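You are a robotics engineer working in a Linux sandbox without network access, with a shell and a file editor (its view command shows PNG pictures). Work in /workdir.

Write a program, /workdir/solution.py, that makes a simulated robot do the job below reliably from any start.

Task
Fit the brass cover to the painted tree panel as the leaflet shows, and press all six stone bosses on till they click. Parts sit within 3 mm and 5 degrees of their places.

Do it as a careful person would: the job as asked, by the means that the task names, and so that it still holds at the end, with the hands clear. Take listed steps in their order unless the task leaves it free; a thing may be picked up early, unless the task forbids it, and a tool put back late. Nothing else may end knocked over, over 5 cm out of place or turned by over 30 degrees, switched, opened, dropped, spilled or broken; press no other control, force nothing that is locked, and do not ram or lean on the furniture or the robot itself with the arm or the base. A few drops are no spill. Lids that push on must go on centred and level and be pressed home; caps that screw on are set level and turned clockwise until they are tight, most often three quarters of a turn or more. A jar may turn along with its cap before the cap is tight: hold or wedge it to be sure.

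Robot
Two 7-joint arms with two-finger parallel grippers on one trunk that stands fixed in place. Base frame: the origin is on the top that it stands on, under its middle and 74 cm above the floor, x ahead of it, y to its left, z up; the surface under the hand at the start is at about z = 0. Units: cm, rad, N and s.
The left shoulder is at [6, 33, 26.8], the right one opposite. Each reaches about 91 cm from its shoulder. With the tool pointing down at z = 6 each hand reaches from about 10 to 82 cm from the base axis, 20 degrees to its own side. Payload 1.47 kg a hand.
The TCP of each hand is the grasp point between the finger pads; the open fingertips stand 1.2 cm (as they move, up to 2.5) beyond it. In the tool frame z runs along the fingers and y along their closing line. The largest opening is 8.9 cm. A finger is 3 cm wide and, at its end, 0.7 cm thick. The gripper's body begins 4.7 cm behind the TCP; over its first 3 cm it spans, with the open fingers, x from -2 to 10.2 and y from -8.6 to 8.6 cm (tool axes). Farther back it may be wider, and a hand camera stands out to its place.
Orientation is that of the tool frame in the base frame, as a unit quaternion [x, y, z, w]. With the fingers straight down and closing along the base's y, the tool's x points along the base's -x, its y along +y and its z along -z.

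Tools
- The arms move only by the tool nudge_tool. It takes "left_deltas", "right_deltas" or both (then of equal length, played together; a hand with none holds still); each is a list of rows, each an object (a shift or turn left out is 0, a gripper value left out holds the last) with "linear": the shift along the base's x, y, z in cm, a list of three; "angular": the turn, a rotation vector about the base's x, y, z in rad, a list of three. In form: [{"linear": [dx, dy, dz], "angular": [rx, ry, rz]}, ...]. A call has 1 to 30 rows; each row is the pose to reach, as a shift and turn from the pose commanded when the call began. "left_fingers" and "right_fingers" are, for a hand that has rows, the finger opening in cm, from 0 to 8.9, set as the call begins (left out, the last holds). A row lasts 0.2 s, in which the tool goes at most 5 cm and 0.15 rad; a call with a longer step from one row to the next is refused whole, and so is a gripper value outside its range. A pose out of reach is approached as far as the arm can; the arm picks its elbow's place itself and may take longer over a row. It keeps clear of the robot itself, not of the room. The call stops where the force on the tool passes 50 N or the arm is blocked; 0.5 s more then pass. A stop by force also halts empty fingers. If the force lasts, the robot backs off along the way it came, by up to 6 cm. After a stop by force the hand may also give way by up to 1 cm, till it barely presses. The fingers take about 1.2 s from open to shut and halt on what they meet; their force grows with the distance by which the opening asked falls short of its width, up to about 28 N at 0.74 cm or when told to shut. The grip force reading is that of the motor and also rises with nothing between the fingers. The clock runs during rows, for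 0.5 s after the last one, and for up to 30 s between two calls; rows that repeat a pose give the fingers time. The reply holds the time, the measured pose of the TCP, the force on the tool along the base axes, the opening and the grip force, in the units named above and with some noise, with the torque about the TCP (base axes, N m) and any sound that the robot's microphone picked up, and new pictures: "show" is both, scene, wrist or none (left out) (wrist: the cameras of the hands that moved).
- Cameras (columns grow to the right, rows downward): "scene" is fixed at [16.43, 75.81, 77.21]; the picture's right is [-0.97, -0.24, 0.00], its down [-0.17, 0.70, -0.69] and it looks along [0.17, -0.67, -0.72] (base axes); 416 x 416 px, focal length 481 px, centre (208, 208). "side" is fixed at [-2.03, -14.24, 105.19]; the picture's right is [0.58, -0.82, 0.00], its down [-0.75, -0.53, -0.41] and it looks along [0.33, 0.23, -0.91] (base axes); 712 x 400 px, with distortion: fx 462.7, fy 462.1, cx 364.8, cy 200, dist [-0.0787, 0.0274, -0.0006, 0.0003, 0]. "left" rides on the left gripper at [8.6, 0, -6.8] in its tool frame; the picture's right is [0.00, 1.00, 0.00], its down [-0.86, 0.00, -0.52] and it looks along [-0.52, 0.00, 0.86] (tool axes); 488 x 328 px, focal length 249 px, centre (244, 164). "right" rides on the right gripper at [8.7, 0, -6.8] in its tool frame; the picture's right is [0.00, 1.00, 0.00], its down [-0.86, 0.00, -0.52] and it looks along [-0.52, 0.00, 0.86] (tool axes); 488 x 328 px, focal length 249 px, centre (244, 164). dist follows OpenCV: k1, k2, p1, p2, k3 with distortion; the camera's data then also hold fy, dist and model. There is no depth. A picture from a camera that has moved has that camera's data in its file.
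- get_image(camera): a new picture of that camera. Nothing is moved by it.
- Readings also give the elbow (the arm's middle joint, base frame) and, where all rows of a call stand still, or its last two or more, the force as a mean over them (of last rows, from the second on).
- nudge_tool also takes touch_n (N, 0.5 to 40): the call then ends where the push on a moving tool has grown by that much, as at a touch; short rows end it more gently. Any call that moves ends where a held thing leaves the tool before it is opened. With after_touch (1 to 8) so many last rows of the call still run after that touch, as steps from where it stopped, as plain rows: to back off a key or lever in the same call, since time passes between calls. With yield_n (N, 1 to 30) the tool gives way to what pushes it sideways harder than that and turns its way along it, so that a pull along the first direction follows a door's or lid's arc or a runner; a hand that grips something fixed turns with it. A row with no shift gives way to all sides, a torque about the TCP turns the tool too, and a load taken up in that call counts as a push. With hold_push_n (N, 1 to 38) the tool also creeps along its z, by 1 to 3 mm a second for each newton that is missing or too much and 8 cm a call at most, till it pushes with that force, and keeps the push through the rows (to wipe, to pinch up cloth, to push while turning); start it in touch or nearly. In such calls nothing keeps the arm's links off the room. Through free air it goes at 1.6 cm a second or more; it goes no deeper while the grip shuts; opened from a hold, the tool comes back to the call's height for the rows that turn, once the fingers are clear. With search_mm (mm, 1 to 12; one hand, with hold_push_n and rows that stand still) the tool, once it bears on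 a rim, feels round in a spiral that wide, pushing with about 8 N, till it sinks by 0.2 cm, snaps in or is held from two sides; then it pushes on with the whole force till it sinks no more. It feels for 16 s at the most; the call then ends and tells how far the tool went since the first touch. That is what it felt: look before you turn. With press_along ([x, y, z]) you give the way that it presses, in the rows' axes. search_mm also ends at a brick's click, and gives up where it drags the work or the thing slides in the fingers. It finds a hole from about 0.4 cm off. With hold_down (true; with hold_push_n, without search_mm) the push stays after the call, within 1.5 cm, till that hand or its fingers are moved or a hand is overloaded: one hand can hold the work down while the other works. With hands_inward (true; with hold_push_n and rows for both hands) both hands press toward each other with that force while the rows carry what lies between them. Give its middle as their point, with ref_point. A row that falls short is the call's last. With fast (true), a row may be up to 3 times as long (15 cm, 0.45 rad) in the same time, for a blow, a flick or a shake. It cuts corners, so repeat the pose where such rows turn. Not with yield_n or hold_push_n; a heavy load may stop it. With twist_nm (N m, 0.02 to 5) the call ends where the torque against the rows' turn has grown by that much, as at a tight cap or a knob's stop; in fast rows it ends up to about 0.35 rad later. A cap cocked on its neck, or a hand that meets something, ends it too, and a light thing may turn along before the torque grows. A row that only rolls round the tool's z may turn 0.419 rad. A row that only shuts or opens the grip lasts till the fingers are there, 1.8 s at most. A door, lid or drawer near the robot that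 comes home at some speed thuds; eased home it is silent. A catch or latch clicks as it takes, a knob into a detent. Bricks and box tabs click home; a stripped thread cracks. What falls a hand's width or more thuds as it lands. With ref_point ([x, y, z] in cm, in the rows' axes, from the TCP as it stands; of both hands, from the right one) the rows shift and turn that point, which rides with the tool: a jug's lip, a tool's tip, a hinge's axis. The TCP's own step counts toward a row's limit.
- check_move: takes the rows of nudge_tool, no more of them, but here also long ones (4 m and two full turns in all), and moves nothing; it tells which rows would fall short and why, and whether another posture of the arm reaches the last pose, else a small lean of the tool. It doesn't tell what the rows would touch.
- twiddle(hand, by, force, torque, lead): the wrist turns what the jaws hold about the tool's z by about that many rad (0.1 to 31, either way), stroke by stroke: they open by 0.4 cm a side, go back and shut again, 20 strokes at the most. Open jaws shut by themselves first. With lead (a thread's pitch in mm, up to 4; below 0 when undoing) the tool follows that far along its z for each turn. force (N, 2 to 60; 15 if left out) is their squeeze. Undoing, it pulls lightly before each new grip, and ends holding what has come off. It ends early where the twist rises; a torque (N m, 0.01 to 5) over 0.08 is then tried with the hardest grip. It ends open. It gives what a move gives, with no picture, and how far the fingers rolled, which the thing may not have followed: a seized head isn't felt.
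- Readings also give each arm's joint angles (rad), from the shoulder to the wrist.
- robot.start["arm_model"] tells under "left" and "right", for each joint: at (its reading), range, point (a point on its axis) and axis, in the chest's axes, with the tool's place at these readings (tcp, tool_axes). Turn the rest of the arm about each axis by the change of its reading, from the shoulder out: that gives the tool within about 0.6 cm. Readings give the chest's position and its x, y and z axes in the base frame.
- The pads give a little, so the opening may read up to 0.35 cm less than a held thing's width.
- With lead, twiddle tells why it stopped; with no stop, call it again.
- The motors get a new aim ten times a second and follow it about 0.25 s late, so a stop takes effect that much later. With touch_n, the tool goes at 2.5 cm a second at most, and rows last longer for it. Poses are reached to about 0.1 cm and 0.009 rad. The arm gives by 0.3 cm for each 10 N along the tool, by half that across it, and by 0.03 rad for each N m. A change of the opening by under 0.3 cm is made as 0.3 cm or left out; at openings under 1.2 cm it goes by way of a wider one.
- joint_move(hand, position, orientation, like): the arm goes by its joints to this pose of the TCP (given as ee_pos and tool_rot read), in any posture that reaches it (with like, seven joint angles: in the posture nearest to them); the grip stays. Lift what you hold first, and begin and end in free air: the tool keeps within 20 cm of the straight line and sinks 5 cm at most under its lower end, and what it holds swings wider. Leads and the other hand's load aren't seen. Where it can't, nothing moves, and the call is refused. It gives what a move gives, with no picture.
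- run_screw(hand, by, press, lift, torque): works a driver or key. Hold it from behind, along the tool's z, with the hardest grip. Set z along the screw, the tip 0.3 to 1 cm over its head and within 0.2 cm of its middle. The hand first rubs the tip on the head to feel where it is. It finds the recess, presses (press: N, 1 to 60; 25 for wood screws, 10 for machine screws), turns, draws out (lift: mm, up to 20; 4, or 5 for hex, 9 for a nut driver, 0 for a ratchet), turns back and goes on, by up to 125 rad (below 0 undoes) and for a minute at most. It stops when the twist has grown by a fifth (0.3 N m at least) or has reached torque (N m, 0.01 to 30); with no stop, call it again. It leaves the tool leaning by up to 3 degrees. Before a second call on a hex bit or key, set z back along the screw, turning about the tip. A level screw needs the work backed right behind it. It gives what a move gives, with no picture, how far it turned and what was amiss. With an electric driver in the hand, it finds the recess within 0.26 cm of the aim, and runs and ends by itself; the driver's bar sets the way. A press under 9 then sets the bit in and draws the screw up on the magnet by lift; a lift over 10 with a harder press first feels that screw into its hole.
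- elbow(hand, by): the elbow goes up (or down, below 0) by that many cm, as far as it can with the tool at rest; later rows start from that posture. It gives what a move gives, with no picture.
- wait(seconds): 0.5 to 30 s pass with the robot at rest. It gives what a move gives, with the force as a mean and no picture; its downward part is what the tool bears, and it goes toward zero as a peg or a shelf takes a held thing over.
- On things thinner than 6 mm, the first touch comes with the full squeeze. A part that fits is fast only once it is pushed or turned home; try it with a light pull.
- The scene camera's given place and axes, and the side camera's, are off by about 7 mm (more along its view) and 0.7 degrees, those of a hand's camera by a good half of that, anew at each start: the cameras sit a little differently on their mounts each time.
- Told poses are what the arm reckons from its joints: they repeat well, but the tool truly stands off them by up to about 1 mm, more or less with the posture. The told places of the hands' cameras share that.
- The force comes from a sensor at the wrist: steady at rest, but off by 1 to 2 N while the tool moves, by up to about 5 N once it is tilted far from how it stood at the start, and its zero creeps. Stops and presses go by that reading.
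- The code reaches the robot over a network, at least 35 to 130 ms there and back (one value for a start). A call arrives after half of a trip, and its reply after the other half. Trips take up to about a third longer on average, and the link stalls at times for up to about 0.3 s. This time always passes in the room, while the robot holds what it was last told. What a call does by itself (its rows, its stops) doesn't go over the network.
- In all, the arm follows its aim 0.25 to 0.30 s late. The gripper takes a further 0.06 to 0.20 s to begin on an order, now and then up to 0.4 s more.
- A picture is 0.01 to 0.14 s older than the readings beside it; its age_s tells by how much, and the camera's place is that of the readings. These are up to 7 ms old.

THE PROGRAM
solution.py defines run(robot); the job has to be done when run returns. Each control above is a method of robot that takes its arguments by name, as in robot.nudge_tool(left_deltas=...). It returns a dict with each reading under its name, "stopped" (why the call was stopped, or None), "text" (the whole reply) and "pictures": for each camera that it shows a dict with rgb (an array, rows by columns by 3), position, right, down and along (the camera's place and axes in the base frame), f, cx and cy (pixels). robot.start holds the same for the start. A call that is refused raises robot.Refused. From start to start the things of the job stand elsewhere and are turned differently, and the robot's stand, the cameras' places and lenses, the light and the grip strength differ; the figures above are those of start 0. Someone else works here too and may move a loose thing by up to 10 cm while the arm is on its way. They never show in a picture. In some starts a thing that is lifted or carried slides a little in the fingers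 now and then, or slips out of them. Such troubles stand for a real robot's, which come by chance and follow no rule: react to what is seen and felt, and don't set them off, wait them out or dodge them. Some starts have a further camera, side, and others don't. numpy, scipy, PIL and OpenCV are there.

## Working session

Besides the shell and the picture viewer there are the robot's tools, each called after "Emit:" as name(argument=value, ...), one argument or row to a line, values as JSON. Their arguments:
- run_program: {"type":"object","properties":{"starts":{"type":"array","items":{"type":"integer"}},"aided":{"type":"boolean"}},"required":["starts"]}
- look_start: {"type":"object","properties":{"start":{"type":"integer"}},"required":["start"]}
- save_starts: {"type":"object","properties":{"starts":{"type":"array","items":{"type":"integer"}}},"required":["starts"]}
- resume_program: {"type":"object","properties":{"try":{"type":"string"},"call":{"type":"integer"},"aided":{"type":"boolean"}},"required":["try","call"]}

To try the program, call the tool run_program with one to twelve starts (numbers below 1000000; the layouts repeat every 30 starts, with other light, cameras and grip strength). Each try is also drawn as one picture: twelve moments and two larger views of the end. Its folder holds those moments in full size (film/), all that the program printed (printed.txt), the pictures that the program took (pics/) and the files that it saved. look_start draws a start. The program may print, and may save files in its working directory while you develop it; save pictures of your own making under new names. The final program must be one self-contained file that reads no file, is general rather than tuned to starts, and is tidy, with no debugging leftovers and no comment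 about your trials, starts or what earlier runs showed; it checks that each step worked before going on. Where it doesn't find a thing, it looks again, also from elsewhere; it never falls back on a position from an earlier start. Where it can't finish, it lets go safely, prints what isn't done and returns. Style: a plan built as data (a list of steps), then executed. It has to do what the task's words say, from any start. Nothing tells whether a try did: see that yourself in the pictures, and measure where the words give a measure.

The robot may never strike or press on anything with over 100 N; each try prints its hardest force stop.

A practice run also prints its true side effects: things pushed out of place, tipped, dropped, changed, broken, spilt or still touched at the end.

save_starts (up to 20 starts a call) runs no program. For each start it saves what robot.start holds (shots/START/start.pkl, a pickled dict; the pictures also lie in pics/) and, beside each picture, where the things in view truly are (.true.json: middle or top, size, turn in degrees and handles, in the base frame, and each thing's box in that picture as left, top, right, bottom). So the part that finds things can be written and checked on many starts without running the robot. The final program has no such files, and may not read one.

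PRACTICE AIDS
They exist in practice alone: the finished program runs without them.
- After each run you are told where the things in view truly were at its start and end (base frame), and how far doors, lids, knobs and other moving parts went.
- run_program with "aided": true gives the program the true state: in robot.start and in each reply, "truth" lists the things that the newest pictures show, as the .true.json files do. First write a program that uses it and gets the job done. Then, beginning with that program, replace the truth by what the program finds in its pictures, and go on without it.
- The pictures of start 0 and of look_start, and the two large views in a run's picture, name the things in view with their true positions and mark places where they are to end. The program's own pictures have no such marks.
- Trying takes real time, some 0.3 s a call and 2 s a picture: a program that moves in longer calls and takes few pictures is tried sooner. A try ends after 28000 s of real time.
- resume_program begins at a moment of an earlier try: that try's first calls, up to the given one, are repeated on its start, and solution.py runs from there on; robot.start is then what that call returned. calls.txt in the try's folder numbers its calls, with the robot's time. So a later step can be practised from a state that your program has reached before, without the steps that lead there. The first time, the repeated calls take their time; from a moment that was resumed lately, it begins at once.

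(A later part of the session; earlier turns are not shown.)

```bash
cd /workdir && cat src/10_vision.py
```

```text
# ---------------------------------------------------------------- pictures

class View:
    """A hand camera's picture, with maps of how much each pixel looks like each material."""

    def __init__(self, picture, tool, opening, offset, mount):
        axes = np.column_stack([picture["right"], picture["down"], picture["along"]])
        self.told = pose(Rotation.from_matrix(axes).as_matrix(), picture["position"])
        self.camera = offset @ self.told @ mount
        self.tool = tool
        self.lens = np.array([[picture["f"], 0, picture["cx"] - 0.5],
                              [0, picture["f"], picture["cy"] - 0.5], [0, 0, 1]])
        self.rgb = cv2.GaussianBlur(picture["rgb"].astype(np.float32), (0, 0), 0.7)
        self.shape = self.rgb.shape[:2]
        red, green, blue = np.log(self.rgb + 6).transpose(2, 0, 1)
        warm, yellow = red - green, green - blue
        glare = ramp(self.rgb[..., 0], 200, 240)
        brass = ramp(yellow, 0.33, 0.5) * ramp(warm, -0.06, 0.04) * ramp(warm, 0.52, 0.42)
        self.yellow = yellow
        self.stone = {"red": ramp(warm, 0.45, 0.7) * ramp(yellow, 0.55, 0.35),
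                      "green": ramp(warm, -0.2, -0.4) * ramp(yellow, 0.05, 0.2)}
        rim = np.maximum(ramp(yellow, 0.33, 0.5), ramp(warm, 0.35, 0.5))
        near_stone = cv2.dilate(cv2.erode(sum(self.stone.values()), np.ones((2, 2))), np.ones((5, 5)))
        self.part = np.clip(brass + glare + sum(self.stone.values()) + rim * near_stone, 0, 1)
        self.blue = ramp(yellow, -0.1, -0.25) * ramp(warm, 0, -0.15)
        self.paper = ramp(np.hypot(warm, yellow), 0.13, 0.08)
        links = [np.vstack([box(*knuckle), box((-2, 2), (0.5 * side, 6.5 * side), (-4.7,))])
                 for knuckle, side in zip(finger_boxes(opening)[2::3], (1, -1))]
        fingers = [apply(tool, solid) for solid in [box(*e) for e in finger_boxes(opening)] + links]
        self.fingers = fingers

    def project(self, points):
        local = (np.asarray(points) - self.camera[:3, 3]) @ self.camera[:3, :3]
        pixels = local @ self.lens.T
        return pixels[..., :2] / np.maximum(pixels[..., 2:], 0.5)

    def homography(self, origin, first, second):
        """From coordinates along two vectors of a plane to pixels."""
        plane = np.column_stack([first, second, origin - self.camera[:3, 3]])
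        return self.lens @ self.camera[:3, :3].T @ plane

    def on_level(self, pixels, height):
        rays = np.column_stack([pixels, np.ones(len(pixels))]) @ inverse(self.lens).T @ self.camera[:3, :3].T
        return self.camera[:3, 3] + rays * (height - self.camera[2, 3]) / rays[:, 2:]

    def sample(self, image, pixels):
        return map_coordinates(image, [pixels[..., 1], pixels[..., 0]], order=1, mode="nearest")

    def inside(self, pixels, border=1):
        return ((pixels > border) & (pixels < np.array(self.shape[::-1]) - 1 - border)).all(-1)

    def cover(self, solids, margin=0):
        """The pixels that convex solids cover."""
        canvas = np.zeros(self.shape, np.uint8)
        for solid in solids:
            ahead = (solid - self.camera[:3, 3]) @ self.camera[:3, 2] > 1
            if ahead.sum() > 2:
                fill(canvas, self.project(solid[ahead]))
        size = 2 * margin + 1
        return cv2.dilate(canvas, cv2.getStructuringElement(cv2.MORPH_ELLIPSE, (size, size))) > 0

    def behind_fingers(self):
        return self.cover(self.fingers, 3)


def fill(canvas, pixels, value=255):
    hull = cv2.convexHull(np.round(np.clip(pixels, -2e4, 2e4) * 16).astype(np.int32))
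    cv2.fillConvexPoly(canvas, hull, value, shift=4)


# ---------------------------------------------------------------- the panel and the cameras' mounts

PANEL_CORNERS = np.array([(x * PANEL_HALF[0], y * PANEL_HALF[1], PANEL_TOP)
                          for x, y in ((1, 1), (-1, 1), (-1, -1), (1, -1))])


def level_pose(x, y, yaw):
    return shift(x, y) @ turn(Z, np.degrees(yaw))


def spot_panel(view):
    """The panel's rough pose, with x from the painted ground to the tree's top, or None."""
    contours, _ = cv2.findContours((view.blue > 0.5).astype(np.uint8), cv2.RETR_EXTERNAL, cv2.CHAIN_APPROX_SIMPLE)
    for contour in sorted(contours, key=cv2.contourArea, reverse=True)[:3]:
        outline = view.on_level(contour[:, 0], PANEL_TOP)[:, :2]
        centre, size, angle = cv2.minAreaRect(outline.astype(np.float32))
        if np.abs(np.sort(size)[::-1] - 2 * np.array(PANEL_HALF)).max() < 2:
            yaw = np.radians(angle + (90 if size[0] < size[1] else 0))
            ends = [level_pose(*centre, yaw + half_turn) for half_turn in (0, np.pi)]
            sky = lattice((5, 7.5), (-5, 5), (PANEL_TOP, PANEL_TOP), 1)
            return max(ends, key=lambda end: view.sample(view.blue, view.project(apply(end, sky))).mean())
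    return None


def panel_edge_points(view, panel, reach):
    """Pixels where the blue face ends, near its expected edges, and the edge that each is on."""
    corners = apply(panel, PANEL_CORNERS)
    blueness, hidden = view.rgb[..., 2] - view.rgb[..., 0], view.behind_fingers().astype(np.float32)
    offsets, span = np.arange(-reach - 3, reach + 3.01, 0.25), 24
    edges, pixels = [], []
    for edge, (a, b) in enumerate(zip(corners, np.roll(corners, -1, 0))):
        line = view.project(a + (b - a) * np.linspace(0.03, 0.97, 50)[:, None])
        along = unit(line[-1] - line[0])
        outward = np.array([along[1], -along[0]])
        outward *= np.sign(outward @ (line[25] - view.project(corners.mean(0))))
        probes = line[:, None] + offsets[:, None] * outward
        profiles = np.mean([view.sample(blueness, probes + k * along) for k in (-1, 0, 1)], 0)
        usable = view.inside(probes).all(1) & (view.sample(hidden, probes).max(1) == 0)
        for point, profile in zip(line[usable], profiles[usable]):
            k = np.argmax(profile[:-span] - profile[span:])
            high, low = profile[k], profile[k + span]
            if high > 10 and low < 0:
                depth = 0.25 * (ramp(profile[k:k + span + 1], low, high).sum() - 0.5)
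                edges.append(edge)
                pixels.append(point + (offsets[k] + depth) * outward)
    return np.array(edges, int), np.array(pixels).reshape(-1, 2)


def calibrate(views, panel):
    """The camera's mount and the panel's pose that fit all views, and the misfit in pixels."""
    def misses(values, found):
        corners = apply(level_pose(*values[6:]), PANEL_CORNERS)
        gaps = [values[:6] / [0.5, 0.5, 0.8, 0.01, 0.01, 0.01]]
        for view, (edges, pixels) in zip(views, found):
            view.camera = view.told @ twist(values[:6])
            ends = view.project(corners)
            along = (np.roll(ends, -1, 0) - ends)[edges]
            away = pixels - ends[edges]
            gaps.append((away[:, 0] * along[:, 1] - away[:, 1] * along[:, 0]) / np.hypot(*along.T))
        return np.concatenate(gaps)

    values = np.r_[np.zeros(6), panel[:2, 3], np.arctan2(panel[1, 0], panel[0, 0])]
    for reach in (20, 6, 2):
        found = [panel_edge_points(view, level_pose(*values[6:]), reach) for view in views]
        values = least_squares(misses, values, loss="soft_l1", f_scale=0.3, x_scale="jac", args=(found,)).x
        gaps = misses(values, found)
    misfit = np.median(np.abs(gaps)) if len(gaps) > 60 * len(views) else np.inf
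    return twist(values[:6]), level_pose(*values[6:]), misfit


# ---------------------------------------------------------------- fitting outlines

class Patch:
    """The piece of a view round a part, to compare with the part's drawn outline."""
    FINE = 3

    def __init__(self, view, kind, guess, ignored, blur):
        self.view, self.kind = view, kind
        pixels = view.project(apply(guess, kind.vertices))
        self.scale = view.lens[0, 0] / distance(view.camera, guess)
        self.step = max(1, int(blur * self.scale / 1.2))
        self.blur = max(0.8, blur * self.scale / self.step)
        border = 1.2 * self.scale + 3 * blur * self.scale
        self.low = np.maximum(pixels.min(0) - border, 0).astype(int)
        high = np.minimum(pixels.max(0) + border, view.shape[::-1]).astype(int)
        self.size = (high - self.low) // self.step
        self.usable = self.size.min() > 4
        if self.usable:
            self.weight = (self.crop((~ignored).astype(np.float32)) > 0.99).astype(np.float32)
            maps = [view.part] + ([view.stone[kind.colour]] if kind.colour else [])
            self.seen = self.soften([self.crop(image) for image in maps])

    def crop(self, image):
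        (x, y), (right, bottom) = self.low, self.low + self.size * self.step
        return cv2.resize(image[y:bottom, x:right], tuple(self.size), interpolation=cv2.INTER_AREA)

    def soften(self, layers):
        return np.array([cv2.GaussianBlur(layer * self.weight, (0, 0), self.blur) for layer in layers])

    def draw(self, matrix):
        def outline(solid):
            pixels = self.view.project(apply(matrix, solid))
            return (pixels - self.low + 0.5) * self.FINE / self.step - 0.5

        layers = [np.zeros(self.size[::-1] * self.FINE, np.uint8) for _ in self.seen]
        for solid in self.kind.solids:
            fill(layers[0], outline(solid))
        if self.kind.colour:
            fill(layers[1], outline(self.kind.stone))
            if (self.view.camera[:3, 3] - matrix[:3, 3]) @ matrix[:3, 2] < COLLAR / 2:
                fill(layers[1], outline(self.kind.pieces[0]), 0)
        return self.soften([cv2.resize(layer, tuple(self.size), interpolation=cv2.INTER_AREA) / np.float32(255)
                            for layer in layers])

    def misfit(self, matrix):
        """The share of the outline's area that the picture contradicts in or just round it."""
        drawn = self.draw(matrix)
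        size = 2 * int(0.35 * self.scale / self.step) + 3
        near = cv2.dilate((drawn[0] > 0.5).astype(np.uint8), np.ones((size, size)))
        return ((drawn - self.seen) ** 2 * near).sum(), drawn[0].sum()


def patches_round(kind, guess, views, ignored, blur):
    patches = [Patch(view, kind, guess, mask, blur) for view, mask in zip(views, ignored)]
    return [patch for patch in patches if patch.usable]


def misfit_of(patches, matrix):
    wrong, area = np.sum([(0, 0)] + [patch.misfit(matrix) for patch in patches], 0)
    return wrong / area if area > 5 else 1.0


def fit_outline(kind, guess, views, ignored, spread, blurs=(0.25, 0.08), rounds=5):
    """The pose near guess whose outline fits the views best.

    spread says how far it may stray along and about each of the part's own axes.
    """
    lever = max(kind.half_length, 1.0)
    free = [k for k in range(6) if spread[k] > 0]
    values = np.zeros(6)
    for blur in blurs:
        patches = patches_round(kind, guess @ twist(values), views, ignored, blur)
        if not patches:
            return Part(kind, guess, 1.0)
        steps = np.diag(blur * np.array([1, 1, 1, 1 / min(lever, 2.5), 1 / lever, 1 / lever]))[free]
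        prior = np.r_[1 / np.array(spread, float)[free] ** 2, 1 / 0.06 ** 2]
        for _ in range(rounds):
            normal, pull = np.diag(prior), -prior * np.r_[values[free], 0]
            for patch in patches:
                drawn = patch.draw(guess @ twist(values))
                slopes = [(patch.draw(guess @ twist(values + s)) - patch.draw(guess @ twist(values - s)))
                          / (2 * s.sum()) for s in steps]
                swell = np.hypot(*np.gradient(drawn, axis=(1, 2))) * patch.scale / patch.step
                columns = np.reshape(slopes + [swell], (len(free) + 1, -1))
                normal += columns @ columns.T
                pull += columns @ (patch.seen - drawn).ravel()
            change = np.linalg.solve(normal, pull)[:-1]
            size = np.abs(change / steps.sum(1)).max()
            values[free] += change / max(1, size / 2.5)
            if size < 0.1:
                break
    return Part(kind, guess @ twist(values), misfit_of(patches, guess @ twist(values)))


def loose_spread(kind):
    return (1, 1, 1, 0.5, 0.5, 0 if kind.form == "boss" else 0.5)


def pearls_show(part, views):
    """Whether the arch's upper face is the one with the pearls."""
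    def dots(angles):
        lift = np.sign(part.pose[2, 2]) * (PLATE / 2 + 0.08)
        return apply(part.pose, np.column_stack([3.6 * np.cos(angles), 3.6 * np.sin(angles), 0 * angles + lift]))

    contrasts = []
    for view in views:
        pearls, gaps = view.project(dots(PEARL_ANGLES)), view.project(dots(PEARL_ANGLES[1:] - 0.146))
        between = view.sample(view.yellow, gaps)
        contrasts.append(np.median(between) - np.median(view.sample(view.yellow, pearls)))
    return max(contrasts) > 0.1


def recognise(kind, rough, views, ignored):
    """The full pose of a part that lies near the level pose rough, whichever way up it is."""
    if kind.form == "boss":
        middle = fit_outline(kind, rough, views, ignored, (1, 1, 1, 0, 0, 0), (0.4, 0.2)).pose @ shift(z=0.15)
        leans = [turn(Z, yaw) @ turn(Y, tilt) for tilt, count in ((0, 1), (40, 6), (90, 10), (135, 8), (180, 1))
                 for yaw in np.arange(count) * 360 / count]
        guesses = [middle @ lean @ shift(z=-0.15) for lean in leans]
        patches = patches_round(kind, middle, views, ignored, 0.15)
        guesses = sorted(guesses, key=lambda guess: misfit_of(patches, guess))[:3]
    else:
        guesses = [rough @ turn(X, roll) for roll in ((0, 180, 90, -90) if kind.form == "strip" else (0,))]
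    fits = [fit_outline(kind, guess, views, ignored, loose_spread(kind), (0.4, 0.15)) for guess in guesses]
    best = min(fits, key=lambda part: part.misfit)
    best = fit_outline(kind, best.pose, views, ignored, loose_spread(kind), (0.08,))
    if kind.form == "arch" and not pearls_show(best, views):
        best.pose = best.pose @ turn(X, 180)
    return best
```

```bash
cd /workdir && cat src/20_room.py src/30_hand.py src/50_work.py
```

```text
# ---------------------------------------------------------------- the room

CELL = 0.25
GRID_ORIGIN, GRID_SHAPE = np.array([-10.0, -85.0]), (640, 370)
GRID = np.dstack([np.dstack(np.indices(GRID_SHAPE)[::-1]) * CELL + GRID_ORIGIN, np.zeros(GRID_SHAPE)])
SHOULDERS = {"left": (6.0, 33.0), "right": (6.0, -33.0)}
TABLE = ((-45.0, 37.0), (-62.0, 56.0))


def cells_of(points):
    return (np.asarray(points)[..., :2] - GRID_ORIGIN) / CELL


def footprint(solids):
    canvas = np.zeros(GRID_SHAPE, np.uint8)
    for solid in solids:
        fill(canvas, cells_of(solid))
    return canvas > 0


def grown(image, radius):
    size = 2 * int(round(radius / CELL)) + 1
    return cv2.dilate(image.astype(np.float32), cv2.getStructuringElement(cv2.MORPH_ELLIPSE, (size, size)))


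def look_up(image, points):
    cells = np.round(cells_of(points)).astype(int)
    return image[np.clip(cells[..., 1], 0, GRID_SHAPE[0] - 1), np.clip(cells[..., 0], 0, GRID_SHAPE[1] - 1)]


def tent(leaflet):
    """The leaflet as a solid; its pose is at the middle of its front foot."""
    across = (-LEAFLET_HALF_WIDTH, LEAFLET_HALF_WIDTH)
    return apply(leaflet, np.vstack([box((0, LEAFLET_DEPTH), across, (0,)),
                                     box((LEAFLET_DEPTH / 2,), across, (LEAFLET_HEIGHT,))]))


def spot_leaflet(views, panel):
    """The pose of the leaflet behind the board that covers the most white paper, or None."""
    ups, acrosses = np.linspace(0.01, 0.35, 8), np.linspace(-1, 1, 29) * (LEAFLET_HALF_WIDTH - 0.3)
    face = np.array([(up * LEAFLET_DEPTH / 2, y, up * LEAFLET_HEIGHT) for up in ups for y in acrosses])
    surround = np.vstack([face[:29] - (1.2, 0, 0.3), face[::29] - 1.2 * Y, face[28::29] + 1.2 * Y])
    border = np.vstack([face[:29], face[::29], face[28::29]])
    options = np.array([panel @ shift(x, y) for x in np.arange(12, 26, 0.5) for y in np.arange(-20, 20, 0.5)])
    scores = np.zeros(len(options))
    for view in views:
        paper = np.where(view.behind_fingers(), 0, view.paper)
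        inner, outer = (view.project(apply(options, points)) for points in (border, surround))
        step = view.sample(paper, inner) - view.sample(paper, outer)
        scores += (step * (view.inside(inner) & view.inside(outer))).sum(1)
    return options[scores.argmax()] if scores.max() > 15 else None


class Room:
    """What stands where, as heights over a grid of the table."""

    def __init__(self, panel, leaflet):
        self.panel, self.leaflet = panel, leaflet
        self.fitted = []
        self.loose = np.zeros(GRID_SHAPE, np.float32)
        self.outlines = np.zeros(GRID_SHAPE, np.float32)
        x, y = PANEL_HALF
        self.slab = apply(panel, box((-x, x), (-y, y), (BOARD_TOP, PANEL_TOP)))
        self.cleats = [apply(panel, box((a * (x - 2.8), a * (x + 1.0)), (b * (y - 2.8), b * (y + 1.0)), (1.2, 1.9)))
                       for a in (1, -1) for b in (1, -1)]
        self.pins = [apply(panel, drum(0.25, (PANEL_TOP, PIN_TOP), *pin)) for pin in CORNER_PINS + ARCH_PINS]
        self.bases = [drum(r, zs, *at) for at in SHOULDERS.values() for r, zs in ((6.5, (0, 1.5)), (5.5, (0, 33)))]
        self.post = drum(6.5, (0, 60))
        local = apply(inverse(panel), GRID)
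        self.on_board = (np.abs(local[..., :2]) < BOARD_HALF).all(-1)
        self.on_panel = footprint([self.slab])
        self.on_table = np.all([(local[..., k] > low) & (local[..., k] < high)
                                for k, (low, high) in enumerate(TABLE)], 0)
        self.ground = np.where(self.on_panel, PANEL_TOP, BOARD_TOP * self.on_board)
        front = apply(inverse(leaflet), GRID)
        slope = LEAFLET_HEIGHT * (1 - np.abs(2 * front[..., 0] / LEAFLET_DEPTH - 1))
        self.tall = np.where(np.abs(front[..., 1]) < LEAFLET_HALF_WIDTH + 0.5, np.maximum(slope, 0), 0)
        self.tall[(local[..., 0] > TABLE[0][1]) | (local[..., 1] < TABLE[1][0] - 8)] = 200
        self.tall[footprint([self.post])] = 60
        self.for_links = grown(np.maximum(self.tall, self.ground), 6)
        self.update()

    def update(self):
        """Rebuild the height maps, a tight one and one with room to spare."""
        heights = np.maximum(self.ground, grown(self.tall, 0.75))
        for solid in self.cleats + self.pins + self.bases + [s for part in self.fitted for s in part.solids()]:
            heights = np.maximum(heights, footprint([solid]) * solid[:, 2].max())
        heights = np.maximum(heights, self.loose)
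        self.tight, self.roomy = heights, grown(heights, 0.75)

    def clutter(self, view):
        """The pixels of a view in which no loose part can be made out."""
        solids = self.pins + [solid for part in self.fitted for solid in part.solids()]
        solids += self.bases + [self.post, tent(self.leaflet)] + self.cleats
        return view.behind_fingers() | view.cover(solids, 2)

    def carve(self, views, without=None):
        """Enter the loose things on which the views agree, where at least two of them see."""
        levels = np.arange(0.5, 5.6, 0.6)
        sums, counts = np.zeros((2, len(levels)) + GRID_SHAPE, np.float32)
        for view in views:
            seen = view.part if without is None else view.part * ~view.cover(without.solids(), 3)
            clear = ~self.clutter(view)
            beside_panel = clear & ~view.cover([self.slab])
            sideways = np.linalg.norm(GRID[..., :2] - view.camera[:2, 3], axis=-1)
            for k, level in enumerate(levels):
                to_pixels = view.homography(np.r_[GRID_ORIGIN, level], CELL * X, CELL * Y)
                value, valid = (cv2.warpPerspective(image.astype(np.float32), to_pixels, GRID_SHAPE[::-1],
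                                                    flags=cv2.INTER_LINEAR | cv2.WARP_INVERSE_MAP)
                                for image in (seen, clear if level > PANEL_TOP else beside_panel))
                valid = (valid > 0.99) & (sideways < 1.3 * (view.camera[2, 3] - level))
                sums[k] += value * valid
                counts[k] += valid
        levels = levels[:, None, None]
        counted = (counts >= 2) & self.on_table & (levels > self.ground) & (levels < self.ground + 2)
        shares = sums * counted / np.maximum(counts, 1)
        heights = ((shares > 0.66) * (levels + 0.7)).max(0)
        heights *= cv2.morphologyEx((heights > 0).astype(np.uint8), cv2.MORPH_OPEN, np.ones((2, 2)))
        self.loose = np.where(counted.any(0), heights, self.loose)
        self.outlines = np.where(counted.any(0), shares.max(0), self.outlines)
        if without is not None:
            self.forget(without)
        self.update()

    def forget(self, part):
        kept = grown(footprint(part.solids()), 0.4) == 0
        self.loose, self.outlines = self.loose * kept, self.outlines * kept

    def find_loose(self, counts):
        """Level poses of the loose parts, as many of each kind as counts asks for, big ones first."""
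        left, found = self.outlines.astype(np.float32), []
        kinds = [kind for kind in (LONG_STRIP, SHORT_STRIP, ARCH) for _ in range(counts.get(kind, 0))]
        for kind in kinds + [GREEN_BOSS] * (counts.get(RED_BOSS, 0) + counts.get(GREEN_BOSS, 0)):
            score, matrix = best_match(kind, left)
            if score > 0.55:
                matrix[2, 3] = look_up(self.ground, matrix[:3, 3]) + PLATE / 2
                found.append(Part(kind, matrix, 1 - score))
                left = left * (grown(footprint(found[-1].solids()), 0.75) == 0)
        return found


def best_match(kind, outlines):
    """The level pose at which a kind's plan view best matches a map, and how well (1 at best)."""
    if not outlines.any():
        return 0.0, None
    half = int((kind.half_length + 2) / CELL)
    rows, columns = np.nonzero(outlines > 0.3) if outlines.max() > 0.3 else np.nonzero(outlines)
    area = np.pad(outlines[rows.min():rows.max() + 1, columns.min():columns.max() + 1], half)
    core = np.diag([1, 0.45, 1, 1]) if kind.form == "strip" else np.eye(4)
    best = (-1.0, None)
    for yaw in range(0, {"strip": 180, "arch": 360, "boss": 1}[kind.form], 3 if kind.form == "strip" else 6):
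        inner, whole = np.zeros((2, 2 * half + 1, 2 * half + 1), np.uint8)
        for solid in kind.solids:
            fill(inner, apply(turn(Z, yaw) @ core, solid)[:, :2] / CELL + half, 1)
            fill(whole, apply(turn(Z, yaw), solid)[:, :2] / CELL + half, 1)
        rim = grown(whole, 1.5) - grown(whole, 0.5)
        template = (inner / inner.sum() - 1.5 * rim / rim.sum()).astype(np.float32)
        _, score, _, at = cv2.minMaxLoc(cv2.matchTemplate(area, template, cv2.TM_CCORR))
        if score > best[0]:
            position = (np.array(at) + (columns.min(), rows.min())) * CELL + GRID_ORIGIN
            best = (score, shift(*position) @ turn(Z, yaw))
    return best


# ---------------------------------------------------------------- the arms

def spin(axis, angles):
    """Rotation matrices about one axis for an array of angles."""
    cross = np.cross(np.eye(3), unit(axis))
    return np.eye(3) + np.sin(angles)[:, None, None] * cross + (1 - np.cos(angles))[:, None, None] * (cross @ cross)


class Arm:
    """An arm's kinematics; all methods work on stacks of postures or poses."""

    def __init__(self, start, side):
        model = start["arm_model"][side]
        chest, axes = np.array(start["chest position"]), np.array(start["chest axes"])
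        self.at, self.limits = np.array(model["at"]), np.array(model["range"])
        self.points, self.axes = np.array(model["point"]) @ axes + chest, np.array(model["axis"]) @ axes
        tool_axes = Rotation.from_matrix((np.array(model["tool_axes"]) @ axes).T).as_matrix()
        self.tool = pose(tool_axes, np.array(model["tcp"]) @ axes + chest)

    def forward(self, postures):
        """The tool's poses, and the joints' places and axes."""
        motion = np.tile(np.eye(4), (len(postures), 1, 1))
        points, axes = [], []
        for joint, (point, axis) in enumerate(zip(self.points, self.axes)):
            points.append(motion[:, :3, :3] @ point + motion[:, :3, 3])
            axes.append(motion[:, :3, :3] @ axis)
            motion[:, :3, :3] = motion[:, :3, :3] @ spin(axis, postures[:, joint] - self.at[joint])
            motion[:, :3, 3] = points[-1] - motion[:, :3, :3] @ point
        return motion @ self.tool, np.stack(points, 1), np.stack(axes, 1)

    def solve(self, tools, seeds=None):
        """Postures with the elbow up for the tool's poses, and whether each is reached."""
        if seeds is None:
            wrist = tools[:, :3, 3] - 22 * tools[:, :3, 2] - self.points[0]
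            bearing, level = np.arctan2(wrist[:, 1], wrist[:, 0]), tools @ DOWN
            yaw = np.arctan2(level[:, 1, 0] - level[:, 0, 1], level[:, 0, 0] + level[:, 1, 1])
            sense = np.sign(self.axes[0, 2])
            seeds = np.tile([0, 0, 0, 2.1, 0, 1.1, 0], (len(tools), 1))
            seeds[:, 0], seeds[:, 6] = sense * bearing, -sense * wrap(yaw - bearing - np.pi)
        postures = seeds.copy()
        for step in range(30):
            reached, points, axes = self.forward(postures)
            turns = Rotation.from_matrix(tools[:, :3, :3] @ reached[:, :3, :3].transpose(0, 2, 1)).as_rotvec()
            miss = np.hstack([tools[:, :3, 3] - reached[:, :3, 3], 25 * turns])
            slopes = np.concatenate([np.cross(axes, reached[:, None, :3, 3] - points), 25 * axes], 2)
            relax = -postures * [0, 0, 0.3, 0, 0.15, 0, 0] * (step < 22)
            rest = miss - np.einsum("nj,njk->nk", relax, slopes)
            damped = slopes.transpose(0, 2, 1) @ slopes + 2 * np.eye(6)
            change = relax + (slopes @ np.linalg.solve(damped, rest[..., None]))[..., 0]
            change /= np.maximum(1, np.abs(change).max(1, keepdims=True) / 0.4)
            postures = np.clip(postures + change, self.limits[:, 0] + 0.12, self.limits[:, 1] - 0.12)
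        return postures, (np.linalg.norm(miss, axis=1) < 0.1) & (postures[:, 3] > 0.45)

    def links(self, postures):
        """Points along the arm: from its foot to the elbow, then on to the fingers and the camera."""
        tools, points, _ = self.forward(postures)
        foot = points[:, 0] * (1, 1, 0.3)
        chain = [foot, points[:, 0], points[:, 3], points[:, 5], points[:, 6] - 9 * tools[:, :3, 2]]
        between = [a + (b - a) * share for a, b in zip(chain, chain[1:]) for share in (0, 0.33, 0.66)]
        hand = apply(tools, [(0, 0, -24), (0, 0, -17), (0, 0, -10), (6, 0, -8), (0, 0, -4)])
        return np.concatenate([np.stack(between, 1), hand], 1)


class Setback(Exception):
    """Something went wrong that a fresh attempt may put right."""


class Link:
    """The robot, its latest readings and the sounds heard since they were last cleared."""

    def __init__(self, robot):
        self.robot, self.reading, self.sounds = robot, robot.start, []

    def call(self, control, **arguments):
        try:
            reply = getattr(self.robot, control)(**arguments)
        except self.robot.Refused as refusal:
            raise Setback(f"{control} was refused: {refusal}") from refusal
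        if "time" in reply:
            self.reading = reply
        return reply


class Hand:
    """One arm with its gripper and camera. Its poses are in the frame that both hands share."""

    def __init__(self, link, side):
        self.link, self.side = link, side
        self.arm = Arm(link.robot.start, side)
        self.other = self.room = self.held = None
        self.mount, self.offset = np.eye(4), np.eye(4)
        self.aim = self.tool

    def read(self, name):
        return np.array(self.link.reading[f"{self.side}_{name}"], float)

    @property
    def tool(self):
        return self.offset @ pose(Rotation.from_quat(self.read("tool_rot")).as_matrix(), self.read("ee_pos"))

    @property
    def posture(self):
        return self.read("joint angles")

    @property
    def opening(self):
        return float(self.read("gripper_width"))

    def view(self, picture=None):
        picture = picture or self.link.call("get_image", camera=self.side)["pictures"][self.side]
        return View(picture, self.tool, self.opening, self.offset, self.mount)

    def parking(self):
        outward = 20 if self.side == "left" else -20
        return shift(*SHOULDERS[self.side], 42) @ turn(Z, outward) @ shift(31) @ turn(Z, 180) @ DOWN

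    def links_clear(self, postures, other_posture=None):
        """Whether the arm, in each posture, keeps off the room and off the other arm."""
        links = self.arm.links(postures)
        other_posture = self.other.posture if other_posture is None else other_posture
        others = self.other.arm.links(other_posture[None])[0]
        clear = np.linalg.norm(links[:, 3:, None] - others, axis=-1).min((1, 2)) > 12
        if self.room:
            outer = links[:, 6:-3]
            clear &= (outer[..., 2] - 5.5 > look_up(self.room.for_links, outer)).all(1)
        return clear

    def way_is_clear(self, start, end):
        """Whether the joints can go evenly from one posture to another."""
        count = int(np.abs(end - start).max() / 0.07) + 3
        postures = np.linspace(start, end, count)[1:-1]
        if not self.links_clear(postures).all():
            return False
        if self.room is None:
            return True
        points = gripper_points(self.opening)
        if self.held:
            points = np.vstack([points, apply(self.held.pose, self.held.kind.points)])
        points = apply(self.arm.forward(postures)[0], points)
        return (points[..., 2] - look_up(self.room.roomy, points)).min() > 0.4

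    def travel(self, goal):
        """Go by the joints to a pose in free air, over higher stations where the way is not clear."""
        def raised(tool, height):
            inward = (30 - tool[0, 3]) * 0.4
            return shift(inward, 0, max(0, height - tool[2, 3])) @ tool

        here = self.tool
        routes = [[]] + [[raised(end, height) for end in ends] for height in (17, 24, 36)
                         for ends in ([goal], [here], [here, goal])]
        routes += [[raised(here, 30), self.parking(), raised(goal, 30)], [self.parking()]]
        for route in routes:
            stations = np.array(route + [goal])
            postures, reached = self.arm.solve(stations)
            if reached.all() and all(map(self.way_is_clear, [self.posture, *postures], postures)):
                break
        else:
            raise Setback(f"the {self.side} hand finds no clear way")
        for station, posture in zip(stations, postures):
            told = inverse(self.offset) @ station
            self.link.call("joint_move", hand=self.side, position=told[:3, 3].tolist(),
                           orientation=Rotation.from_matrix(told[:3, :3]).as_quat().tolist(), like=posture.tolist())
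            if not self.arrived(station):
                raise Setback(f"the {self.side} hand was stopped on its way: {self.link.reading['stopped']}")

    def slide(self, goal, pace=3.0, rests=0, opening=None, **options):
        """Go straight to a pose by so many cm a row. Tells whether the hand got there unhindered."""
        start, end = inverse(self.offset) @ self.aim, inverse(self.offset) @ goal
        move, rotation = end[:3, 3] - start[:3, 3], rotation_between(start, end)
        count = int(np.clip(np.ceil(max(np.linalg.norm(move) / pace, np.linalg.norm(rotation) / 0.1)), 1, 30 - rests))
        shares = np.minimum(np.arange(1, count + rests + 1) / count, 1)
        options[f"{self.side}_deltas"] = [{"linear": (share * move).tolist(), "angular": (share * rotation).tolist()}
                                          for share in shares]
        if opening is not None:
            options[f"{self.side}_fingers"] = float(opening)
        self.link.call("nudge_tool", **options)
        return self.arrived(goal)

    def arrived(self, goal):
        there = distance(self.tool, goal) < 0.5 and np.linalg.norm(rotation_between(self.tool, goal)) < 0.04
        there = there and not self.link.reading["stopped"]
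        self.aim = goal if there else self.tool
        return there

    def set_fingers(self, opening):
        self.slide(self.aim, opening=opening)


# ---------------------------------------------------------------- the work

def sight(orientation, target, height, side=0.0, ahead=0.44):
    """The tool pose whose camera has a target in the clear part of its picture."""
    return placed(orientation, target) @ shift(ahead * height - 8.6, -side * height, 6.8 - height)


class Worker:
    def __init__(self, robot):
        self.link = Link(robot)
        self.left, self.right = self.hands = [Hand(self.link, side) for side in ("left", "right")]
        self.left.other, self.right.other = self.right, self.left
        self.room = None
        self.loose_counts = {}

    def nearer_hand(self, point):
        return self.left if point[1] > self.room.panel[1, 3] else self.right

    def make_way_for(self, hand):
        if distance(hand.other.tool, hand.other.parking()) > 2:
            hand.other.travel(hand.other.parking())

    def find_panel(self):
        """Find the panel and the leaflet, and calibrate both cameras on the panel."""
        views = [hand.view(self.link.robot.start["pictures"][hand.side]) for hand in self.hands]
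        self.make_way_for(self.left)
        for x, y in ((32, 0), (32, 22), (36, -12), (42, 8)):
            self.left.travel(sight(turn(Z, 180) @ turn(Y, 31) @ DOWN, (x, y, 0), 38, ahead=0.6))
            views.append(self.left.view())
            panel = spot_panel(views[-1])
            leaflet = None if panel is None else spot_leaflet(views, panel)
            if leaflet is not None:
                break
        else:
            raise Setback("the panel and the leaflet are not in sight")
        self.room = self.left.room = self.right.room = Room(panel, leaflet)
        panels = [self.calibrate(hand) for hand in self.hands]
        self.room = self.left.room = self.right.room = Room(panels[0], leaflet)
        self.right.offset = panels[0] @ inverse(panels[1])
        self.right.aim = self.right.offset @ self.right.aim

    def calibrate(self, hand):
        self.make_way_for(hand)
        views, sense = [], 1 if hand is self.left else -1
        for yaw, height, side in ((90, 19, 0), (130, 28, 0.2), (180, 20, 0), (230, 28, -0.2), (270, 19, 0)):
            orientation = turn(Z, sense * yaw) @ DOWN
            hand.travel(sight(orientation, self.room.panel[:3, 3] + PANEL_TOP * Z, height, side, 0.52))
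            views.append(hand.view())
        mount, panel, misfit = calibrate(views, self.room.panel)
        if misfit > 0.6:
            raise Setback("the panel's edges do not fit the pictures")
        hand.mount = mount
        return panel

    def look_round(self, target, height, hands, yaws=range(0, 360, 30), sides=(0.38, -0.38)):
        """Views of a point from each of some sides, by the first hand that can take them with ease."""
        for hand in hands:
            stances = [(turn(Z, yaw) @ turn(Y, pitch) @ DOWN, abs(pitch) / 12)
                       for pitch in (0, 15, -15, 30) for yaw in yaws]
            tools = np.array([sight(orientation, target, height, side) for orientation, _ in stances for side in sides])
            postures, fine = hand.arm.solve(tools)
            points = apply(tools, gripper_points(hand.opening))
            fine &= (points[..., 2] - look_up(self.room.roomy, points)).min(1) > 1
            fine &= hand.links_clear(postures, hand.other.arm.solve(hand.other.parking()[None])[0][0])
            effort = 0.3 * np.abs(postures - hand.posture).max(1) + 2 * np.maximum(-postures[:, 1] - 0.8, 0)
            costs = np.where(fine, effort, np.inf).reshape(len(stances), -1).mean(1) + [c for _, c in stances]
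            if np.isfinite(costs.min()):
                self.make_way_for(hand)
                views = []
                for tool in tools.reshape(len(stances), -1, 4, 4)[costs.argmin()]:
                    hand.travel(tool)
                    views.append(hand.view())
                return views
        raise Setback("no hand can look there")

    def survey(self, height=34):
        """Map the loose things on the whole table."""
        views = []
        order = sorted(self.hands, key=lambda hand: distance(hand.tool, hand.parking()), reverse=True)
        for hand in order:
            sense = 1 if hand is self.left else -1
            for x, y in ((8, 12), (8, 36), (-12, 36), (-12, 12)):
                target = apply(self.room.panel, [(x, sense * y, 0)])[0]
                views += self.look_round(target, height, [hand, hand.other], sides=(0,))
        self.room.carve(views)
        return views
```

```bash
cd /workdir && cat dev/debug.py dev/t_look.py tr.py; cat runs/006_start0/printed.txt | cut -c1-220
```

```text
# ======== DEV ONLY ========
import pickle as _pk, time as _tm, traceback as _tb
np.set_printoptions(suppress=True, linewidth=200, precision=2)
_LOG = {'views': [], 'fits': []}
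_T0 = _tm.time()
def _say(*a):
    print(*a, flush=True)
def _desc(T):
    return '%s yaw %.1f tilt %.1f' % (np.round(T[:3, 3], 2), np.degrees(np.arctan2(T[1, 0], T[0, 0])), tilt_of(T))
_oview = Hand.view
def _view(self, picture=None):
    truth = None
    if picture is None:
        r = self.link.call("get_image", camera=self.side); picture = r["pictures"][self.side]; truth = r.get('truth')
    v = _oview(self, picture)
    v.index = len(_LOG['views'])
    _LOG['views'].append(dict(side=self.side, jpg=cv2.imencode('.png', picture['rgb'])[1], pic={k: x for k, x in picture.items() if k != 'rgb'}, tool=self.tool, opening=self.opening, offset=self.offset, mount=self.mount, truth=truth, time=self.link.reading['time']))
    return v
Hand.view = _view
_ocall = Link.call
_N = [0]
def _call(self, control, **k):
    _N[0] += 1
    r = _ocall(self, control, **k)
    if control != 'get_image' and 'time' in r:
        side = k.get('hand') or ('left' if 'left_deltas' in k else 'right' if 'right_deltas' in k else _call.side)
        _call.side = side
        opts = {a: (round(b, 2) if isinstance(b, float) else b) for a, b in k.items() if a not in ('left_deltas', 'right_deltas', 'position', 'orientation', 'like', 'hand')}
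        extra = [l for l in r['text'].split('\n') if not l.startswith(('left', 'right', 'time', 'chest', 'head'))]
        _say('   .%d t%.0f %s %s %s -> %s F%s w%.2f %s' % (_N[0], r['time'], control[:5], side[0], opts or '', r[side + '_ee_pos'], r[side + '_wrist_force'], r[side + '_gripper_width'], ' | '.join(e[:150] for e in extra)))
    return r
_call.side = 'left'
Link.call = _call
_ocal = calibrate
def calibrate(views, panel):
    m, p, e = _ocal(views, panel)
    _say('CAL mount', np.round(m[:3, 3], 3), np.round(np.degrees(Rotation.from_matrix(m[:3, :3]).as_rotvec()), 2), 'panel', np.round(p[:2, 3], 3), '%.2f' % np.degrees(np.arctan2(p[1, 0], p[0, 0])), 'misfit %.3f' % e)
    return m, p, e
_oroom = Room.__init__
def _room(self, panel, leaflet):
    _oroom(self, panel, leaflet); _LOG['panel'] = panel; _LOG['leaflet'] = leaflet
    _say('ROOM panel', _desc(panel), 'leaflet', _desc(leaflet))
Room.__init__ = _room
_ofit = fit_outline
_DEPTH = [0]
def fit_outline(kind, guess, views, *a, **k):
    p = _ofit(kind, guess, views, *a, **k)
    if not _DEPTH[0]:
        _LOG['fits'].append(dict(how='fit', kind=kind.name, guess=guess, views=[v.index for v in views], pose=p.pose, misfit=p.misfit))
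        _say(' FIT#%d' % (len(_LOG['fits']) - 1), kind.name, [v.index for v in views], _desc(p.pose), 'moved', np.round((inverse(guess) @ p.pose)[:3, 3], 2), np.round(np.degrees(rotation_between(np.eye(4), inverse(guess) @ p.pose)), 1), 'misfit %.3f' % p.misfit)
    return p
_orec = recognise
def recognise(kind, rough, views, *a):
    _DEPTH[0] += 1; t = _tm.time()
    p = _orec(kind, rough, views, *a)
    _DEPTH[0] -= 1
    _LOG['fits'].append(dict(how='rec', kind=kind.name, guess=rough, views=[v.index for v in views], pose=p.pose, misfit=p.misfit))
    _say(' REC#%d' % (len(_LOG['fits']) - 1), kind.name, [v.index for v in views], _desc(p.pose), 'misfit %.3f' % p.misfit, '%.1fs' % (_tm.time() - t))
    return p
def _wrap(body):
    def wrapped(robot):
        try:
            body(robot)
        except Exception:
            _say(_tb.format_exc())
        _pk.dump(_LOG, open('log.pkl', 'wb'))
        _say('real %.0f s, cpu %.0f s' % (_tm.time() - _T0, _tm.process_time()))
    return wrapped
if 'run' in globals():
    run = _wrap(run)
def _t(robot):
    w = Worker(robot)
    w.find_panel()
    views = w.survey()
    _LOG['survey'] = [v.index for v in views]
    found = w.room.find_loose({LONG_STRIP: 2, SHORT_STRIP: 2, ARCH: 1, RED_BOSS: 4, GREEN_BOSS: 2})
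    for p in found: _say('FOUND', p.kind.name, _desc(p.pose), '%.2f' % p.misfit)
    for p in sorted(found, key=lambda p: p.pose[1, 3]):
        h = w.nearer_hand(p.pose[:3, 3])
        yaw = np.degrees(np.arctan2(p.pose[1, 0], p.pose[0, 0]))
        try:
            vs = w.look_round(p.pose[:3, 3], max(17, 9 + 1.5 * p.kind.half_length), [h, h.other], *([[yaw + a for a in (0, 180, 20, 200, -20, 160)]] if p.kind.form == 'strip' else []))
        except Setback as e:
            _say('SETBACK', e); continue
        for kind in ([RED_BOSS, GREEN_BOSS] if p.kind.form == 'boss' else [p.kind]):
            recognise(kind, p.pose, vs, [w.room.clutter(v) for v in vs])
    _say('done')
run = _wrap(_t)
import json,glob,sys
def truth(s):
    d={}
    out=[]
    for f in sorted(glob.glob(f'shots/{s}/pics/*.true.json')):
        for t in json.load(open(f))['things']:
            k=(t['name'],tuple(t['centre']))
            if k not in d: d[k]=t; out.append(t)
    return out
if __name__=='__main__':
  for s in sys.argv[1:]:
    print('==',s)
    for t in truth(s): print('  ',t['name'],t['centre'],t['size'],t['yaw'],t['tilt'],t['foot_top_z'], {k:v for k,v in t.items() if k not in('name','centre','size','yaw','tilt','foot_top_z','box')})
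   .1 t4 joint r  -> [35.05, -43.6, 42.02] F[0.0, 0.0, 0.0] w8.88 
   .2 t7 joint l  -> [28.1, -0.07, 34.09] F[0.0, -0.1, -0.1] w8.88 
ROOM panel [36.15 -0.2   0.  ] yaw -0.1 tilt 0.0 leaflet [52.65 -0.23  0.  ] yaw -0.1 tilt 0.0
   .4 t10 joint l  -> [36.16, -1.49, 15.8] F[0.0, -0.1, -0.1] w8.88 
   .6 t12 joint l  -> [44.32, -1.16, 24.81] F[-0.1, -0.1, -0.2] w8.88 
   .8 t14 joint l  -> [37.95, -0.2, 16.74] F[0.1, -0.2, 0.0] w8.88 
   .10 t15 joint l  -> [44.26, 0.82, 24.78] F[0.2, -0.2, -0.3] w8.88 
   .12 t17 joint l  -> [36.12, 1.07, 15.77] F[0.0, 0.2, -0.3] w8.88 
CAL mount [-0.27  0.11  0.47] [-0.08 -0.13 -0.  ] panel [35.9   0.14] -0.05 misfit 0.121
   .14 t21 joint l  -> [35.12, 43.59, 42.02] F[0.0, -0.1, -0.1] w8.88 
   .15 t23 joint r  -> [36.1, 1.09, 15.78] F[0.0, -0.2, 0.1] w8.88 
   .17 t25 joint r  -> [35.67, 8.01, 24.77] F[-0.4, -0.1, -0.2] w8.88 
   .19 t26 joint r  -> [38.0, -0.22, 16.83] F[-0.2, 0.1, 0.1] w8.88 
   .21 t28 joint r  -> [35.67, -8.41, 24.79] F[-0.2, 0.1, -0.1] w8.88 
   .23 t30 joint r  -> [36.14, -1.45, 15.79] F[-0.4, 0.0, 0.1] w8.88 
CAL mount [ 0.12 -0.19  0.18] [-0.05  0.39  0.4 ] panel [35.86  0.01] -0.24 misfit 0.164
ROOM panel [35.9   0.14  0.  ] yaw -0.1 tilt 0.0 leaflet [52.65 -0.23  0.  ] yaw -0.1 tilt 0.0
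   .25 t32 joint r  -> [40.57, -17.45, 27.14] F[-0.1, 0.0, 0.1] w8.88 
   .27 t34 joint r  -> [38.15, -39.12, 27.12] F[0.2, 0.2, -0.5] w8.88 
   .29 t38 joint r  -> [29.24, -39.11, 27.27] F[-0.2, -0.2, -0.1] w8.88 
   .31 t40 joint r  -> [29.31, -15.07, 27.23] F[0.0, 0.0, 0.0] w8.88 
   .33 t42 joint r  -> [34.93, -43.79, 42.02] F[0.0, 0.1, -0.1] w8.88 
   .34 t44 joint l  -> [50.29, 12.03, 27.11] F[0.0, -0.3, -0.2] w8.88 
   .36 t46 joint l  -> [49.44, 39.36, 27.21] F[0.1, -0.1, -0.2] w8.88 
   .38 t48 joint l  -> [30.27, 36.16, 27.23] F[0.2, -0.2, 0.2] w8.88 
   .40 t50 joint l  -> [30.27, 12.09, 27.11] F[0.2, -0.2, -0.1] w8.88 
FOUND long brass strip [35.5  23.75  1.8 ] yaw 165.0 tilt 0.0 0.11
FOUND long brass strip [ 35.75 -30.5    1.8 ] yaw 156.0 tilt 0.0 0.19
FOUND short brass strip [ 43.   -16.75   1.8 ] yaw 24.0 tilt 0.0 0.09
FOUND short brass strip [34.   11.25  1.8 ] yaw 0.0 tilt 0.0 0.35
FOUND brass arch [ 21.75 -17.75   1.8 ] yaw -102.0 tilt 0.0 0.30
FOUND green stone boss [18.5  24.75  0.6 ] yaw 0.0 tilt 0.0 0.13
FOUND green stone boss [46.5 34.   1.8] yaw 0.0 tilt 0.0 0.16
FOUND green stone boss [42.25 43.5   0.6 ] yaw 0.0 tilt 0.0 0.19
FOUND green stone boss [19.75 16.25  0.6 ] yaw 0.0 tilt 0.0 0.25
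FOUND green stone boss [20.  33.   0.6] yaw 0.0 tilt 0.0 0.28
FOUND green stone boss [26.25 41.5   0.6 ] yaw 0.0 tilt 0.0 0.32
   .42 t52 joint l  -> [35.17, 43.62, 42.02] F[0.2, 0.0, -0.1] w8.88 
   .43 t54 joint r  -> [38.32, -21.63, 19.11] F[-0.2, 0.0, 0.2] w8.88 
   .45 t56 joint r  -> [36.98, -39.93, 19.15] F[-0.1, -0.1, 0.1] w8.88 
 REC#0 long brass strip [21, 22] [ 33.73 -29.63   1.91] yaw 157.5 tilt 6.1 misfit 0.119 0.3s
   .47 t58 joint r  -> [23.16, -11.31, 11.93] F[-0.3, 0.5, -0.1] w8.88 
   .49 t59 joint r  -> [23.2, -24.31, 11.97] F[-0.4, 0.4, -0.2] w8.88 
 REC#1 brass arch [23, 24] [ 21.7  -17.73   1.45] yaw -104.5 tilt 12.5 misfit 0.136 0.1s
   .51 t62 joint r  -> [43.03, -8.93, 16.2] F[-0.3, 0.0, -0.2] w8.88 
   .53 t63 joint r  -> [44.02, -25.06, 16.17] F[-0.1, 0.0, 0.0] w8.88 
 REC#2 short brass strip [25, 26] [ 43.02 -16.69   1.94] yaw 24.2 tilt 5.4 misfit 0.019 0.3s
   .55 t66 joint r  -> [34.97, -43.73, 42.03] F[0.1, 0.1, 0.2] w8.88 
   .56 t68 joint l  -> [34.69, 19.3, 16.15] F[0.1, 0.0, 0.0] w8.88 
   .58 t69 joint l  -> [34.69, 3.11, 16.14] F[0.0, -0.3, -0.1] w8.88 
 REC#3 short brass strip [27, 28] [35.65 11.71  1.9 ] yaw 0.1 tilt 10.4 misfit 0.056 0.3s
   .60 t71 joint l  -> [21.31, 22.7, 10.68] F[0.4, -0.1, 0.0] w8.88 
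   .62 t72 joint l  -> [21.24, 9.79, 10.7] F[0.0, -0.1, -0.1] w8.88 
 REC#4 red stone boss [29, 30] [19.81 16.37  1.21] yaw -179.5 tilt 33.6 misfit 0.066 0.2s
 REC#5 green stone boss [29, 30] [19.76 16.37  1.29] yaw -0.4 tilt 91.8 misfit 0.085 0.2s
   .64 t74 joint l  -> [36.67, 33.13, 19.2] F[-0.1, -0.1, -0.2] w8.88 
   .66 t77 joint l  -> [38.32, 14.82, 19.15] F[0.3, 0.0, -0.1] w8.88 
 REC#6 long brass strip [31, 32] [35.26 23.72  1.88] yaw 163.2 tilt 1.6 misfit 0.026 0.3s
   .68 t80 joint l  -> [23.11, 29.55, 10.73] F[0.0, -0.2, -0.2] w8.88 
   .70 t81 joint l  -> [16.68, 18.31, 10.76] F[0.2, 0.1, -0.2] w8.88 
 REC#7 red stone boss [33, 34] [18.49 24.83  1.05] yaw 166.3 tilt 81.7 misfit 0.206 0.2s
 REC#8 green stone boss [33, 34] [18.46 24.82  1.03] yaw 0.0 tilt 137.7 misfit 0.015 0.2s
   .72 t84 joint l  -> [21.59, 39.4, 10.75] F[0.3, -0.1, -0.1] w8.88 
   .74 t86 joint l  -> [21.63, 26.48, 10.75] F[0.2, 0.0, 0.2] w8.88 
 REC#9 red stone boss [35, 36] [20.05 32.97  1.25] yaw -179.2 tilt 57.4 misfit 0.085 0.2s
 REC#10 green stone boss [35, 36] [19.85 32.96  1.23] yaw 0.1 tilt 143.8 misfit 0.100 0.2s
   .76 t88 joint l  -> [42.26, 39.01, 12.02] F[0.2, 0.1, 0.2] w8.88 
   .78 t90 joint l  -> [48.67, 27.94, 11.96] F[0.2, -0.2, 0.0] w8.88 
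 REC#11 red stone boss [37, 38] [46.35 34.05  1.97] yaw -179.2 tilt 3.8 misfit 0.092 0.2s
 REC#12 green stone boss [37, 38] [46.31 34.01  1.84] yaw -0.2 tilt 126.2 misfit 0.128 0.2s
   .80 t92 joint l  -> [21.37, 46.15, 10.72] F[0.4, 0.3, 0.0] w8.88 
   .82 t94 joint l  -> [32.58, 39.64, 10.73] F[0.0, -0.1, -0.1] w8.88 
 REC#13 red stone boss [39, 40] [26.15 41.37  0.71] yaw 34.7 tilt 99.5 misfit 0.148 0.2s
 REC#14 green stone boss [39, 40] [26.17 41.45  0.8 ] yaw 0.0 tilt 2.2 misfit 0.045 0.1s
   .84 t96 joint l  -> [36.12, 45.71, 10.78] F[0.1, 0.1, -0.1] w8.88 
   .86 t98 joint l  -> [47.3, 39.41, 10.78] F[0.3, 0.0, -0.1] w8.88 
 REC#15 red stone boss [41, 42] [42.42 43.5   1.43] yaw 89.4 tilt 130.1 misfit 0.029 0.2s
 REC#16 green stone boss [41, 42] [42.38 43.5   1.46] yaw 69.1 tilt 111.4 misfit 0.136 0.2s
done
real 81 s, cpu 8 s
```

```bash
cd /workdir && python3 tr.py 0 && ls runs/006_start0 runs/006_start0/pics | head -30 && cat start0/pics/000_scene.json | head -30
```

```text
== 0
   long brass strip [35.6, 11.6, 1.8] [20.2, 2.4, 1.2] -180.0 0 [1.2, 2.4] {}
   long brass strip [35.2, 23.6, 1.8] [20.2, 2.4, 1.2] 163.0 0 [1.2, 2.4] {}
   short brass strip [42.9, -16.9, 1.8] [16.2, 2.4, 1.2] -156.0 0 [1.2, 2.4] {}
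   short brass strip [35.3, -30.5, 1.8] [16.2, 2.4, 1.2] -23.0 0 [1.2, 2.4] {}
   brass arch [21.2, -19.4, 1.6] [9.4, 5.4, 1.2] 167.0 12 [-0.1, 3.4] {}
   red stone boss [42.4, 43.4, 1.0] [2.3, 2.3, 1.9] -23.0 180 [0.0, 1.9] {}
   red stone boss [19.6, 16.2, 1.4] [2.3, 2.3, 1.9] -136.0 36 [-0.3, 3.2] {}
   red stone boss [19.7, 32.8, 1.4] [2.3, 2.3, 1.9] 155.0 41 [-0.2, 3.1] {}
   red stone boss [46.3, 33.9, 2.2] [2.3, 2.3, 1.9] 117.0 0 [1.2, 3.1] {}
   green stone boss [18.2, 24.6, 0.9] [1.9, 1.9, 1.9] 76.0 133 [-0.7, 2.4] {}
   green stone boss [26.1, 41.3, 1.0] [1.9, 1.9, 1.9] 174.0 0 [0.0, 1.9] {}
   painted tree panel [35.9, 0.0, 3.5] [16.2, 20.2, 4.5] -90.0 0 [1.2, 5.7] {}
   brass cover work board [35.9, 0.0, 1.0] [80.0, 30.0, 1.9] -90.0 0 [0.0, 1.9] {}
   brass cover leaflet [61.9, 0.0, 13.3] [42.0, 19.3, 26.5] -90.0 0 [0.0, 26.5] {}
runs/006_start0:
calls.txt
film
film.png
log.pkl
pics
printed.txt
solution.py

runs/006_start0/pics:
000_left.json
000_left.png
000_right.json
000_right.png
000_scene.json
000_scene.png
000_side.json
000_side.png
004_left.json
004_left.png
006_left.json
006_left.png
008_left.json
008_left.png
011_left.json
011_left.png
013_left.json
013_left.png
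015_left.json
015_left.png
{"position": [16.43, 75.81, 77.21], "right": [-0.9709, -0.2395, 0.0], "down": [-0.1727, 0.7001, -0.6928], "along": [0.1659, -0.6727, -0.7211], "f": 481.3, "cx": 208.0, "cy": 208.0, "age_s": 0.038}
```

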